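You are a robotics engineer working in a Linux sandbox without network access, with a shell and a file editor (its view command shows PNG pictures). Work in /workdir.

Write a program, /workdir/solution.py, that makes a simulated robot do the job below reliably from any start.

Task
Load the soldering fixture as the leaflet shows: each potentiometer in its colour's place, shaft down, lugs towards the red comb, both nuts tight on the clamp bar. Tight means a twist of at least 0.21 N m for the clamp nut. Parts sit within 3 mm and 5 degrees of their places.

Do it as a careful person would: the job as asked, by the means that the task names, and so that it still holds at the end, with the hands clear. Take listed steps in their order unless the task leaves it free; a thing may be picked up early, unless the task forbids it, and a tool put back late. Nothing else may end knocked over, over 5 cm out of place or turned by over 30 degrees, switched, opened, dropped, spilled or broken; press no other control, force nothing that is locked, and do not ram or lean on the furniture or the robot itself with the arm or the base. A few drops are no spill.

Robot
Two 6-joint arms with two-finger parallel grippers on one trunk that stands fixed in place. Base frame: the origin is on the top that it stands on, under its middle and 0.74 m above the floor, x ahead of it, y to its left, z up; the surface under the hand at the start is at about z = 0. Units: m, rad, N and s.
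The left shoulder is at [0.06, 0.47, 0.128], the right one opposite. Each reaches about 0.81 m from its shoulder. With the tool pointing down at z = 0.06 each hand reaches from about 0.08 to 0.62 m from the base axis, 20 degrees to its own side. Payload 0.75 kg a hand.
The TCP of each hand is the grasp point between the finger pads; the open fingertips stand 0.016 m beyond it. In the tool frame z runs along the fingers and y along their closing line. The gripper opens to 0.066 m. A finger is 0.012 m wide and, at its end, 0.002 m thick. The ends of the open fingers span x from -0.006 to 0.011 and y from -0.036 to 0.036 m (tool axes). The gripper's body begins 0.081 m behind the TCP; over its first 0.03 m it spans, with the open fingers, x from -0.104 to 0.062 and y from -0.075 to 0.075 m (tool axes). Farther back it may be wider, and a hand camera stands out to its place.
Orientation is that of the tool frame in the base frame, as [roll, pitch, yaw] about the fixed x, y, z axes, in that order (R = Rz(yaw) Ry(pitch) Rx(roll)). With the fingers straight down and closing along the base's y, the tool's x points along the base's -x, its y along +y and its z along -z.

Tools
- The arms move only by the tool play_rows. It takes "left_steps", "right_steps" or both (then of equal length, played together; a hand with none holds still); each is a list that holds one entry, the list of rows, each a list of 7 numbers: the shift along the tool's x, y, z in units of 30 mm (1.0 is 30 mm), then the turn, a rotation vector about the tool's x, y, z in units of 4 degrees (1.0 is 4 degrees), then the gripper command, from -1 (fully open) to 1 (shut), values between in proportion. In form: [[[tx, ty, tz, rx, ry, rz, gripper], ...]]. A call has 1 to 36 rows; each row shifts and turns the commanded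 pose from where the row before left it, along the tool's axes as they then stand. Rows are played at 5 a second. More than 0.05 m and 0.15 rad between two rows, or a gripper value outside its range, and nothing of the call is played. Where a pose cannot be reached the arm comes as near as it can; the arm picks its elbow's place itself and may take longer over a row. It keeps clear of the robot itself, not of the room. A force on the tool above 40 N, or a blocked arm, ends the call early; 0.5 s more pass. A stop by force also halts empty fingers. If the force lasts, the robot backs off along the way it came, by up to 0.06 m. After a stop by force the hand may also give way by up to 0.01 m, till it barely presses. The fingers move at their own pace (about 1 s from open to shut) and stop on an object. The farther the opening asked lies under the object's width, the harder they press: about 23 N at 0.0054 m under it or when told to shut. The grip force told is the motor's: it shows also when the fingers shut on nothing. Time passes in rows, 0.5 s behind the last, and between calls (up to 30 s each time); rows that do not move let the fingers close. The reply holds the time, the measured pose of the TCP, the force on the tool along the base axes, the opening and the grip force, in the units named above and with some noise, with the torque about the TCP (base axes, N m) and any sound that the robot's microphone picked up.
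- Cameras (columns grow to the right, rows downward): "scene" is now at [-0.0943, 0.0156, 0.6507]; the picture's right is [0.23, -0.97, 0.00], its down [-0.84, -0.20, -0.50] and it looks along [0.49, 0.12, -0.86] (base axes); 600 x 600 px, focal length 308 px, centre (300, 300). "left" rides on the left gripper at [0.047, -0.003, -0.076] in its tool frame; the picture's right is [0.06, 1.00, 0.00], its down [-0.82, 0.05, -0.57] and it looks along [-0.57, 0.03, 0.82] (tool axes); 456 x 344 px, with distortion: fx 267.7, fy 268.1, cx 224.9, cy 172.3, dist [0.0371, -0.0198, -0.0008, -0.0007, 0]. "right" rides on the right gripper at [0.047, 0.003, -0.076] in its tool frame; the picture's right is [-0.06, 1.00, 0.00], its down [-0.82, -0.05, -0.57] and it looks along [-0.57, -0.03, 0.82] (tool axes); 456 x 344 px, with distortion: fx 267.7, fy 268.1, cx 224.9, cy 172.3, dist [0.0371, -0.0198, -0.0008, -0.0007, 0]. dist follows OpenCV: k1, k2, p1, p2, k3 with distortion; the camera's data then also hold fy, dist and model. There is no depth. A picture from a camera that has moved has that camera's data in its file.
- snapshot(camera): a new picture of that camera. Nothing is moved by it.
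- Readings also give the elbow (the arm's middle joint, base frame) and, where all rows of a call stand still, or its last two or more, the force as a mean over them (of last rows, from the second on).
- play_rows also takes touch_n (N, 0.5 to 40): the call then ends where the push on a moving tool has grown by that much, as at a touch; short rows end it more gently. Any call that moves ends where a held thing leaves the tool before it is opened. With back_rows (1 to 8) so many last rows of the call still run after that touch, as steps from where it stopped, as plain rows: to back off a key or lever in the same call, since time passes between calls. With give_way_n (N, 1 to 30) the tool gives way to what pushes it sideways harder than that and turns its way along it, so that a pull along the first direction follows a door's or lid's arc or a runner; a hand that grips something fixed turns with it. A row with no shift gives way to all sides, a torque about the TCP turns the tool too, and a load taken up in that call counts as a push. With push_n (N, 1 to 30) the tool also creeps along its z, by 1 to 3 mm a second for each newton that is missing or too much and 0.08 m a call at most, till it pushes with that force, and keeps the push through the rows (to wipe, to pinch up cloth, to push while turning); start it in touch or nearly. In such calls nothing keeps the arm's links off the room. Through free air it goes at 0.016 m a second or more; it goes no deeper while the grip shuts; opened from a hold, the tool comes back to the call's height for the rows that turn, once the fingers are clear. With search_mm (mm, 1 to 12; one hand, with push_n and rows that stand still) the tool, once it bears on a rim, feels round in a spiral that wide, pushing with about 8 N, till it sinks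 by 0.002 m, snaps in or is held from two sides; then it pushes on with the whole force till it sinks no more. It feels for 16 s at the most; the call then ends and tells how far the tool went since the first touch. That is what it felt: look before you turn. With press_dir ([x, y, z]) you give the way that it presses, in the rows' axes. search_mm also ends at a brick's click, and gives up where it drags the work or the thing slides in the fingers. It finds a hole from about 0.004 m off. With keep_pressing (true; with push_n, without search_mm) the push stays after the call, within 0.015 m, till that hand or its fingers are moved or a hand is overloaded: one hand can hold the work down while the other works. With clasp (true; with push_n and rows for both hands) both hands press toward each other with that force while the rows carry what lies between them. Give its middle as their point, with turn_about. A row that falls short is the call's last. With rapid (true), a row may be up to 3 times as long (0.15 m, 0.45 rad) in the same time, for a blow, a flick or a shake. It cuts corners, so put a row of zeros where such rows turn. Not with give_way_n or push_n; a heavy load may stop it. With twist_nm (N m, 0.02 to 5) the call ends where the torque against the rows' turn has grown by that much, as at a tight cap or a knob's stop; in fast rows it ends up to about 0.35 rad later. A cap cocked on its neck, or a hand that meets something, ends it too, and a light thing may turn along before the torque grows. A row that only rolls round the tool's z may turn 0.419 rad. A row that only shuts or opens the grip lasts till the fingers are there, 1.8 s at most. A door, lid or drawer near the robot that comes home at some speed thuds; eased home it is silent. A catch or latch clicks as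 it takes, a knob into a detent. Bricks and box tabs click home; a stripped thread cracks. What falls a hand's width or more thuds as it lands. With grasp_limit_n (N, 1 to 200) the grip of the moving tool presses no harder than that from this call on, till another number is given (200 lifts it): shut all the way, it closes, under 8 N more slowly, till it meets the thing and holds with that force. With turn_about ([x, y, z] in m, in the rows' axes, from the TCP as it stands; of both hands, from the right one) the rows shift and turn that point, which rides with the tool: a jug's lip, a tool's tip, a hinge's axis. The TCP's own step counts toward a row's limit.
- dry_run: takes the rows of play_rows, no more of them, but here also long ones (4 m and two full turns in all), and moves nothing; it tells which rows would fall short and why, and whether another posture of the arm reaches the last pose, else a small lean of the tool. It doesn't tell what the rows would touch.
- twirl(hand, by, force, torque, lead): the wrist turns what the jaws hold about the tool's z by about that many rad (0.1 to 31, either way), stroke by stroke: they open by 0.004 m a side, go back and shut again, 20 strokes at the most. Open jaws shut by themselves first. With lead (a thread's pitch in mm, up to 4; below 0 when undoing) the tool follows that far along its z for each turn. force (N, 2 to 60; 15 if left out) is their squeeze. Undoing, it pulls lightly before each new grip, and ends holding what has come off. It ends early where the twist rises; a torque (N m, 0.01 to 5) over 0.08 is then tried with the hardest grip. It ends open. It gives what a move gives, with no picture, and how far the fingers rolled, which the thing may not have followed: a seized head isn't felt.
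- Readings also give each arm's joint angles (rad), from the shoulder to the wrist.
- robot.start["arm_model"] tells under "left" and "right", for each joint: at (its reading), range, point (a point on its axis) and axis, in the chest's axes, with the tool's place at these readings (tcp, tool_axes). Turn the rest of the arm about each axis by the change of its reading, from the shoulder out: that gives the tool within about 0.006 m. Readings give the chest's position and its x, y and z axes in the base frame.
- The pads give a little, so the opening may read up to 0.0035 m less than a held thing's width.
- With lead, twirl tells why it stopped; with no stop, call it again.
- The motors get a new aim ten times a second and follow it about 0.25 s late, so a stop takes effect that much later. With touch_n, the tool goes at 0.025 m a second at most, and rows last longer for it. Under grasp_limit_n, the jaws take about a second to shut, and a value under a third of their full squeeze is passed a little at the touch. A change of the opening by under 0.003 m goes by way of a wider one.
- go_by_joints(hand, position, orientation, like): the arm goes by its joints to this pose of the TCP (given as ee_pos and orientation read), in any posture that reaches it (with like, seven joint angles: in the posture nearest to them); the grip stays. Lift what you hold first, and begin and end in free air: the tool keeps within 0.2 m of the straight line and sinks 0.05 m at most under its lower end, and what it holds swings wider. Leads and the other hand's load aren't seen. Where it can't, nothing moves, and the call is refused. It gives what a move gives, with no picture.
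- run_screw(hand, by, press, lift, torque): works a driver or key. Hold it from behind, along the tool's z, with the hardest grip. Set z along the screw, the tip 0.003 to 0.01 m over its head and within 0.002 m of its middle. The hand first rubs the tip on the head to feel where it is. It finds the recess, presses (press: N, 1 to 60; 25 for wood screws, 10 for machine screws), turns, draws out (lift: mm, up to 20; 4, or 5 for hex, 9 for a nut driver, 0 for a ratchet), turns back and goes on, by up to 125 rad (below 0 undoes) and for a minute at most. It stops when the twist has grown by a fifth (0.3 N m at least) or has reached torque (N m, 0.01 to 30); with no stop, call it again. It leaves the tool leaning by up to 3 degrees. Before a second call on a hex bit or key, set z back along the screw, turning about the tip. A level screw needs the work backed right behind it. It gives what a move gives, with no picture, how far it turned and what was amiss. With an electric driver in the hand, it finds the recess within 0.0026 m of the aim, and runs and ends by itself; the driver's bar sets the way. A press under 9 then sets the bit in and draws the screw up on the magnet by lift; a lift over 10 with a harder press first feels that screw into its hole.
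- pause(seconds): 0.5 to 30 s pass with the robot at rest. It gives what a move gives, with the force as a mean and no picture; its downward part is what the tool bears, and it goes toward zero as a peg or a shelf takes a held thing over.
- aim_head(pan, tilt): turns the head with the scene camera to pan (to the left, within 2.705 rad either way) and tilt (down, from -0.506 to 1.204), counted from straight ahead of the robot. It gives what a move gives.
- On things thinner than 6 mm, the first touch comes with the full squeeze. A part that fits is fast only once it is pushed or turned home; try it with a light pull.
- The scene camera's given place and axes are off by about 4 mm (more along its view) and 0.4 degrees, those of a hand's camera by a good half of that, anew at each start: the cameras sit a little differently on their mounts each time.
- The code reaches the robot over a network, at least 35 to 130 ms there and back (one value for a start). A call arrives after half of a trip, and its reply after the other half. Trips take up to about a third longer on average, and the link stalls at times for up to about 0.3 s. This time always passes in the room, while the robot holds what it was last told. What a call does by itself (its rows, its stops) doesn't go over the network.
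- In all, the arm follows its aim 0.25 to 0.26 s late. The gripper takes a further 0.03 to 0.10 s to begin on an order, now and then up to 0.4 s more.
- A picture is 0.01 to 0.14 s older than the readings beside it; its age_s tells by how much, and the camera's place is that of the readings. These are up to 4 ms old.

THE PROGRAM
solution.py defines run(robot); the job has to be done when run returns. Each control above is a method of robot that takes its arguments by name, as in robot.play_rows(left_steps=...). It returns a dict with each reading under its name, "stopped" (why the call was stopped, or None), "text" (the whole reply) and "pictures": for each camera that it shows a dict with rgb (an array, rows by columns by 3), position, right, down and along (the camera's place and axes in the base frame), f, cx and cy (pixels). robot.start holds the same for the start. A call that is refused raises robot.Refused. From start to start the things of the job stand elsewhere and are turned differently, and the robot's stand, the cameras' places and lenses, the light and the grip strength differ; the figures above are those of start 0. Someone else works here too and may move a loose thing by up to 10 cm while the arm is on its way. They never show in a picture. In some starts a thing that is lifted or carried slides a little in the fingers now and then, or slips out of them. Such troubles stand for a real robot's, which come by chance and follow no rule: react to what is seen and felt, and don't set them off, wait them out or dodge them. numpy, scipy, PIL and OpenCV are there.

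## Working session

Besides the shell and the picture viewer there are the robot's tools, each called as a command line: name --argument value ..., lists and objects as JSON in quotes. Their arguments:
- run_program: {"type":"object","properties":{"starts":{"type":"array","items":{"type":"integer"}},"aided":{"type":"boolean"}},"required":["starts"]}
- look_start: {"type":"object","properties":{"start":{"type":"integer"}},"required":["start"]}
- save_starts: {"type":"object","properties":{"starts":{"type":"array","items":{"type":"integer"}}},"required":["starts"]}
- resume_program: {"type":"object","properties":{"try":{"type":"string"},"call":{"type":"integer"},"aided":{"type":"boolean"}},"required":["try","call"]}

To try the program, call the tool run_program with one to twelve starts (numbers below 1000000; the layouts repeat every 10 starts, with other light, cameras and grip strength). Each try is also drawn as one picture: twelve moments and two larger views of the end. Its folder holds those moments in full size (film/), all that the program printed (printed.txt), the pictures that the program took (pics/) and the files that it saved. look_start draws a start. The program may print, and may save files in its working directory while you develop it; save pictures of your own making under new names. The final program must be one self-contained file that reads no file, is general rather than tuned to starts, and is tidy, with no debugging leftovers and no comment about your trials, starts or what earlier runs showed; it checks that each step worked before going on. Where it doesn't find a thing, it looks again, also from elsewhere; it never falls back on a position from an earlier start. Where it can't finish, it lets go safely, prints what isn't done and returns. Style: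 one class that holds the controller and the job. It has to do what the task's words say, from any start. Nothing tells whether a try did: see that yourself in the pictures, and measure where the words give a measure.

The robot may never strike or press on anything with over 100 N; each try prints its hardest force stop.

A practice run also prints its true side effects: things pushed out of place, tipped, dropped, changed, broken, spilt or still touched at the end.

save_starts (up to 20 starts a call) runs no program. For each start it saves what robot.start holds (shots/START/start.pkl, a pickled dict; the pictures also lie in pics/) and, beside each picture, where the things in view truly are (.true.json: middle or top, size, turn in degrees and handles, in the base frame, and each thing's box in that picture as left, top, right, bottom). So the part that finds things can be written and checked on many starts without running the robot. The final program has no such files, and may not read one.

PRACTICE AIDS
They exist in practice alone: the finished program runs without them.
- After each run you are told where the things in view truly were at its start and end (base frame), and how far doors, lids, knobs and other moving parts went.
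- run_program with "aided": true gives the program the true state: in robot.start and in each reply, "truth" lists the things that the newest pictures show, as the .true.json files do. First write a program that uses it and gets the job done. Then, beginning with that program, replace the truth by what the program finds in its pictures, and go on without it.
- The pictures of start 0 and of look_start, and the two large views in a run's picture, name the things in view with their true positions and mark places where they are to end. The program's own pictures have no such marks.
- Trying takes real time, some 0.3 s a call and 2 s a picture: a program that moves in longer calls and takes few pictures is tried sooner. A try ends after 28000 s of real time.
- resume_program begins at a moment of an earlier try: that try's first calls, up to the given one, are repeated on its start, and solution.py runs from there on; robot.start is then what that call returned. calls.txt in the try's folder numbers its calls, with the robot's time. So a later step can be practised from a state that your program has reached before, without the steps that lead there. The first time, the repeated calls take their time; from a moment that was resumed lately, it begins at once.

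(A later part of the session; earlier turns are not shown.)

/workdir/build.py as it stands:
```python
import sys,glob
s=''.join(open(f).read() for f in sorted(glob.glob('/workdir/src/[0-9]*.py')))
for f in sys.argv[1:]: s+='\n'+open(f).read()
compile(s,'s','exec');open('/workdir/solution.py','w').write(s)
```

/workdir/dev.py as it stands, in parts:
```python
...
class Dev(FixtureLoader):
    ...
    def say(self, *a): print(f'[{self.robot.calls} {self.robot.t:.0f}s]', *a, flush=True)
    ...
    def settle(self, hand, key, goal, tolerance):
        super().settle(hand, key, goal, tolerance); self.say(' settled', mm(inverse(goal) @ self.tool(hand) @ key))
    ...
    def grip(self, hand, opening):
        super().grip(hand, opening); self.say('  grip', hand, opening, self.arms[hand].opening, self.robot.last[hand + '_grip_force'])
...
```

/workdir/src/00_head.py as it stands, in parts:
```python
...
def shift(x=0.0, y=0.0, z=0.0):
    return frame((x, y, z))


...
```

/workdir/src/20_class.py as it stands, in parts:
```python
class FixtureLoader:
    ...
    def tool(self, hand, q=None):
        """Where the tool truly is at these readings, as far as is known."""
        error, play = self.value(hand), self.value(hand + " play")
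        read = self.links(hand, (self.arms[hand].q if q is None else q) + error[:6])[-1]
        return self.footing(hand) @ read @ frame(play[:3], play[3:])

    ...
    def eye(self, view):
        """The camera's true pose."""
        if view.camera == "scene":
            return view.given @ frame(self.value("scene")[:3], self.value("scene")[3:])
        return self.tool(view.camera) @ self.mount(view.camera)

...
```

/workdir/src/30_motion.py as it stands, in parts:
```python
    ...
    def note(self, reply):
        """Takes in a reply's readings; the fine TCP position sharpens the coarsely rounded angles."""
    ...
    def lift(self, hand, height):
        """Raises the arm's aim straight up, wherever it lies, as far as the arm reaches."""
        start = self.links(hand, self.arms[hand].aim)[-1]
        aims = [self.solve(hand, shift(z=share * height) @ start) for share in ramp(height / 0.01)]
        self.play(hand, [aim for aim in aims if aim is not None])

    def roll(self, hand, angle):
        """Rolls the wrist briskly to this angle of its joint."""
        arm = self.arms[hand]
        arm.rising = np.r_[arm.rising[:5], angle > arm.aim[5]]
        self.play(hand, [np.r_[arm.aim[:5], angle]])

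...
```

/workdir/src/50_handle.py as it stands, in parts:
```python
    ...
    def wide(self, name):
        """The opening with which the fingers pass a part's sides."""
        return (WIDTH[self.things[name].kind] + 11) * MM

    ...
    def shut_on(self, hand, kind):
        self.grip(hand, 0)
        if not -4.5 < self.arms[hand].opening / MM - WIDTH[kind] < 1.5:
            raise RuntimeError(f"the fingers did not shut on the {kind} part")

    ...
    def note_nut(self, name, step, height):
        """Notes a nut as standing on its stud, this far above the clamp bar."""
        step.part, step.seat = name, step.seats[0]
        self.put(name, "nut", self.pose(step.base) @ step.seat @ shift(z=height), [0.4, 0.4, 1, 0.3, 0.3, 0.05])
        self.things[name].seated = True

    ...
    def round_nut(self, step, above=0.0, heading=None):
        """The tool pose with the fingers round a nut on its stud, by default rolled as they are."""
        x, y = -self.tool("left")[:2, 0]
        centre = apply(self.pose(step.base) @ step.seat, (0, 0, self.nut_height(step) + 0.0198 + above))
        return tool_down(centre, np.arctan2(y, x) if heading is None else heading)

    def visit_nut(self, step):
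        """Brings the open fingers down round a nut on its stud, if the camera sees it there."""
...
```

```bash
cd /workdir && cat > e5.py <<'E'
RESUME='/workdir/runs/019_start0/cp_450.pkl'
def show(L,tag=''):
    r=L.robot.last;a=L.arms['left']
    L.say('ST',tag,'aim %.3f q %.3f lag %.1f'%(a.aim[5],a.q[5],(a.aim[5]-a.q[5])*1e3),'T',r['left_wrist_torque'],'F',r['left_wrist_force'],'open',r['left_opening'],r['left_grip_force'],'tcp',(L.tool('left')-L.round_nut(L.cur))[:3,3]*1e3)
    return r['left_wrist_torque'][2]
def turn_till(L,step,limit,strokes=4):
    L.cur=step
    for _ in range(strokes):
        L.roll('left',-2.5);L.settle('left',np.eye(4),L.round_nut(step),[0.7,0.7,1.5,1,1,90]);L.shut_on('left','nut')
        t=show(L,'shut');a=-2.5
        while a<2.5 and t<limit and L.arms['left'].opening>0.02:
            a+=0.2 if t<0.09 else 0.04
            L.roll('left',a);t=show(L)
        if a<2.5:
            for _ in range(2):
                L.note(L.robot.pause(seconds=1));show(L,'hold')
            L.roll('left',a-0.03);show(L,'back')
        L.grip('left',L.wide(step.part));show(L,'open')
        if a<2.5: return
def slip(L,step,dx,a):
    L.cur=step
    L.roll('left',a);L.settle('left',np.eye(4),L.round_nut(step)@shift(x=dx),[0.5,0.5,1,1,1,90]);L.shut_on('left','nut');show(L,'shut %s'%dx)
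    for k in range(16):
        a+=0.05;L.roll('left',a);show(L)
        if L.arms['left'].opening<0.0255: break
    L.grip('left',0.05);show(L,'open')
def experiment(L):
    L.note(L.robot._r.start)
    left,right=L.todo[-2:]
    for step,limit in ((right,0.1),(left,0.3),(right,0.3),(left,0.3)):
        L.say('VISIT',step.label,limit)
        L.visit_nut(step);L.note_nut(step.part,step,0)
        turn_till(L,step,limit);L.lift('left',0.028)
    L.visit_nut(left)
    for dx,a in ((-0.0026,0),(-0.0026,0.26),(-0.0026,0.52),(0,0),(0,0.26),(0,0.52)):
        slip(L,left,dx,a)
    L.lift('left',0.05)
E
python build.py dev.py e5.py
```

```text
(no output)
```

resume_program --try "019_start0" --call 450

```text
start 0: the program ran to its end; ended at 1097 s after 352 calls; force stops 0; side effects: none; picture: runs/020_start0/film.png
truly, at the start (base frame, m): nest bar middle [0.205, -0.105, 0.013], turned -4.0 degrees; clamp bar middle [0.225, -0.197, 0.007], turned 13.0 degrees; lead comb middle [0.294, -0.278, 0.014], turned -177.0 degrees; green potentiometer middle [0.141, 0.342, 0.016], turned 21.0 degrees; green potentiometer middle [0.395, 0.313, 0.016], turned 61.0 degrees; blue potentiometer middle [0.352, 0.523, 0.016], turned 94.0 degrees; green potentiometer middle [0.389, 0.175, 0.016], turned 38.0 degrees; blue potentiometer middle [0.44, 0.332, 0.016], turned -13.0 degrees; blue potentiometer middle [0.343, 0.28, 0.016], turned 44.0 degrees; green potentiometer middle [0.247, 0.542, 0.016], turned 86.0 degrees; blue potentiometer middle [0.157, 0.233, 0.016], turned -151.0 degrees; clamp nut middle [0.138, 0.082, 0.008], turned 68.0 degrees; clamp nut middle [0.377, 0.122, 0.008], turned 94.0 degrees; thumb nut middle [0.403, -0.468,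 0.008], turned 90.0 degrees; thumb nut middle [0.338, -0.468, 0.008], turned 90.0 degrees; spacer middle [0.273, -0.468, 0.017], turned 90.0 degrees
truly, at the end (base frame, m): nest bar middle [0.298, 0.129, 0.025], turned -90.0 degrees; clamp bar middle [0.298, 0.13, 0.053], turned -90.0 degrees; lead comb middle [0.233, 0.13, 0.026], turned 90.0 degrees; green potentiometer middle [0.293, 0.145, 0.03], turned -90.0 degrees; green potentiometer middle [0.293, 0.206, 0.03], turned -90.0 degrees; blue potentiometer middle [0.292, 0.02, 0.03], turned -89.0 degrees; green potentiometer middle [0.293, 0.238, 0.03], turned -90.0 degrees; blue potentiometer middle [0.292, 0.083, 0.03], turned -90.0 degrees; blue potentiometer middle [0.292, 0.114, 0.03], turned -90.0 degrees; green potentiometer middle [0.292, 0.052, 0.03], turned -89.0 degrees; blue potentiometer middle [0.292, 0.176, 0.03], turned -90.0 degrees; clamp nut middle [0.298, -0.012, 0.067], turned -82.0 degrees; clamp nut middle [0.298, 0.272, 0.067], turned 170.0 degrees; potentiometer rack middle [0.288, 0.405, 0.012], turned -90.0 degrees; dimmer board middle [0.308, -0.365, 0.029], turned 0.0 degrees; spacer middle [0.273, -0.468, 0.017], turned 90.0 degrees
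 -0.2]
[783 1081s]   glide l 1  dq [ 2.    0.06 -0.25 -1.13  1.97  2.31] miss mm [0.03 0.54 0.05] F [-0.3, 0.3, -0.6]
[783 1081s]  settled 0.39 0.25 -0.06 -0.19 1.65 -26.77
[784 1082s]   grip left 0 0.0281 23.0
[784 1082s] ST shut 0 aim 0.060 q 0.035 lag 25.8 T [0.0, -0.02, 0.05] F [-1.5, -0.1, 2.3] open 0.0281 23.0 tcp [-0.01  0.46 -0.01]
[785 1083s] ST  aim 0.570 q 0.534 lag 35.9 T [0.12, 0.06, 0.05] F [-2.6, 3.0, 1.5] open 0.0274 22.9 tcp [-0.47  2.91 -0.05]
[786 1084s] ST  aim 0.620 q 0.584 lag 36.2 T [0.14, 0.04, 0.1] F [-2.2, 0.2, 4.2] open 0.0271 22.6 tcp [-0.34  2.22 -0.1 ]
[787 1084s] ST  aim 0.670 q 0.623 lag 47.1 T [0.12, 0.03, 0.2] F [-1.0, 0.1, 1.9] open 0.0271 22.4 tcp [-0.24  1.71 -0.17]
[788 1085s] ST  aim 0.720 q 0.663 lag 56.6 T [0.01, -0.06, 0.37] F [-1.4, 0.9, -0.1] open 0.0271 22.8 tcp [-0.35  1.8  -0.  ]
[789 1086s] ST  aim 0.770 q 0.711 lag 59.4 T [0.01, -0.17, 0.35] F [-1.8, 2.2, -0.3] open 0.0271 23.3 tcp [-0.56  2.09 -0.01]
[790 1086s] ST  aim 0.820 q 0.757 lag 63.3 T [0.0, 0.01, 0.42] F [-3.3, 2.3, 2.3] open 0.0274 22.8 tcp [-0.47  2.21 -0.03]
[791 1087s] ST  aim 0.870 q 0.812 lag 58.0 T [-0.03, -0.12, 0.38] F [-2.8, 0.7, 1.9] open 0.0277 23.2 tcp [-0.45  2.17 -0.12]
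[792 1088s] ST  aim 0.920 q 0.866 lag 54.4 T [0.09, -0.07, 0.36] F [-4.0, 1.9, 5.6] open 0.0281 23.1 tcp [-0.37  2.7  -0.42]
[793 1089s] ST  aim 0.970 q 0.913 lag 57.5 T [-0.02, -0.16, 0.46] F [-5.0, 4.7, 7.7] open 0.0281 23.1 tcp [-0.16  3.51 -0.42]
[794 1090s] ST  aim 1.020 q 0.960 lag 59.8 T [-0.04, -0.09, 0.37] F [-3.3, 5.3, 10.2] open 0.0284 23.5 tcp [-0.01  4.2  -0.27]
[795 1090s] ST  aim 1.070 q 1.008 lag 62.0 T [0.04, -0.26, 0.49] F [-3.2, 5.4, 6.8] open 0.0281 22.8 tcp [ 0.2   4.75 -0.13]
[796 1091s] ST  aim 1.120 q 1.070 lag 50.0 T [0.08, 0.29, 0.32] F [1.1, 3.4, 7.2] open 0.0277 22.7 tcp [ 0.81  5.55 -0.13]
[797 1092s] ST  aim 1.170 q 1.119 lag 50.7 T [0.09, 0.13, 0.27] F [-0.9, 4.2, 4.3] open 0.0271 23.7 tcp [ 1.48  5.95 -0.24]
[798 1092s] ST  aim 1.220 q 1.167 lag 53.5 T [0.07, 0.08, 0.35] F [0.3, 3.9, 3.3] open 0.0267 23.7 tcp [ 1.98  6.48 -0.25]
[799 1093s] ST  aim 1.270 q 1.216 lag 54.4 T [0.08, 0.08, 0.33] F [1.0, 5.5, 1.3] open 0.0264 22.8 tcp [ 2.56  7.   -0.25]
[800 1094s] ST  aim 1.320 q 1.265 lag 55.3 T [0.06, 0.04, 0.41] F [1.6, 6.6, 8.0] open 0.0261 23.1 tcp [ 3.08  7.51 -0.36]
[801 1095s]   grip left 0.05 0.0502 0.1
[801 1095s] ST open aim 1.320 q 1.296 lag 23.7 T [0.08, 0.04, -0.02] F [0.9, -0.2, 1.4] open 0.0502 0.1 tcp [ 1.69  3.17 -0.11]
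```

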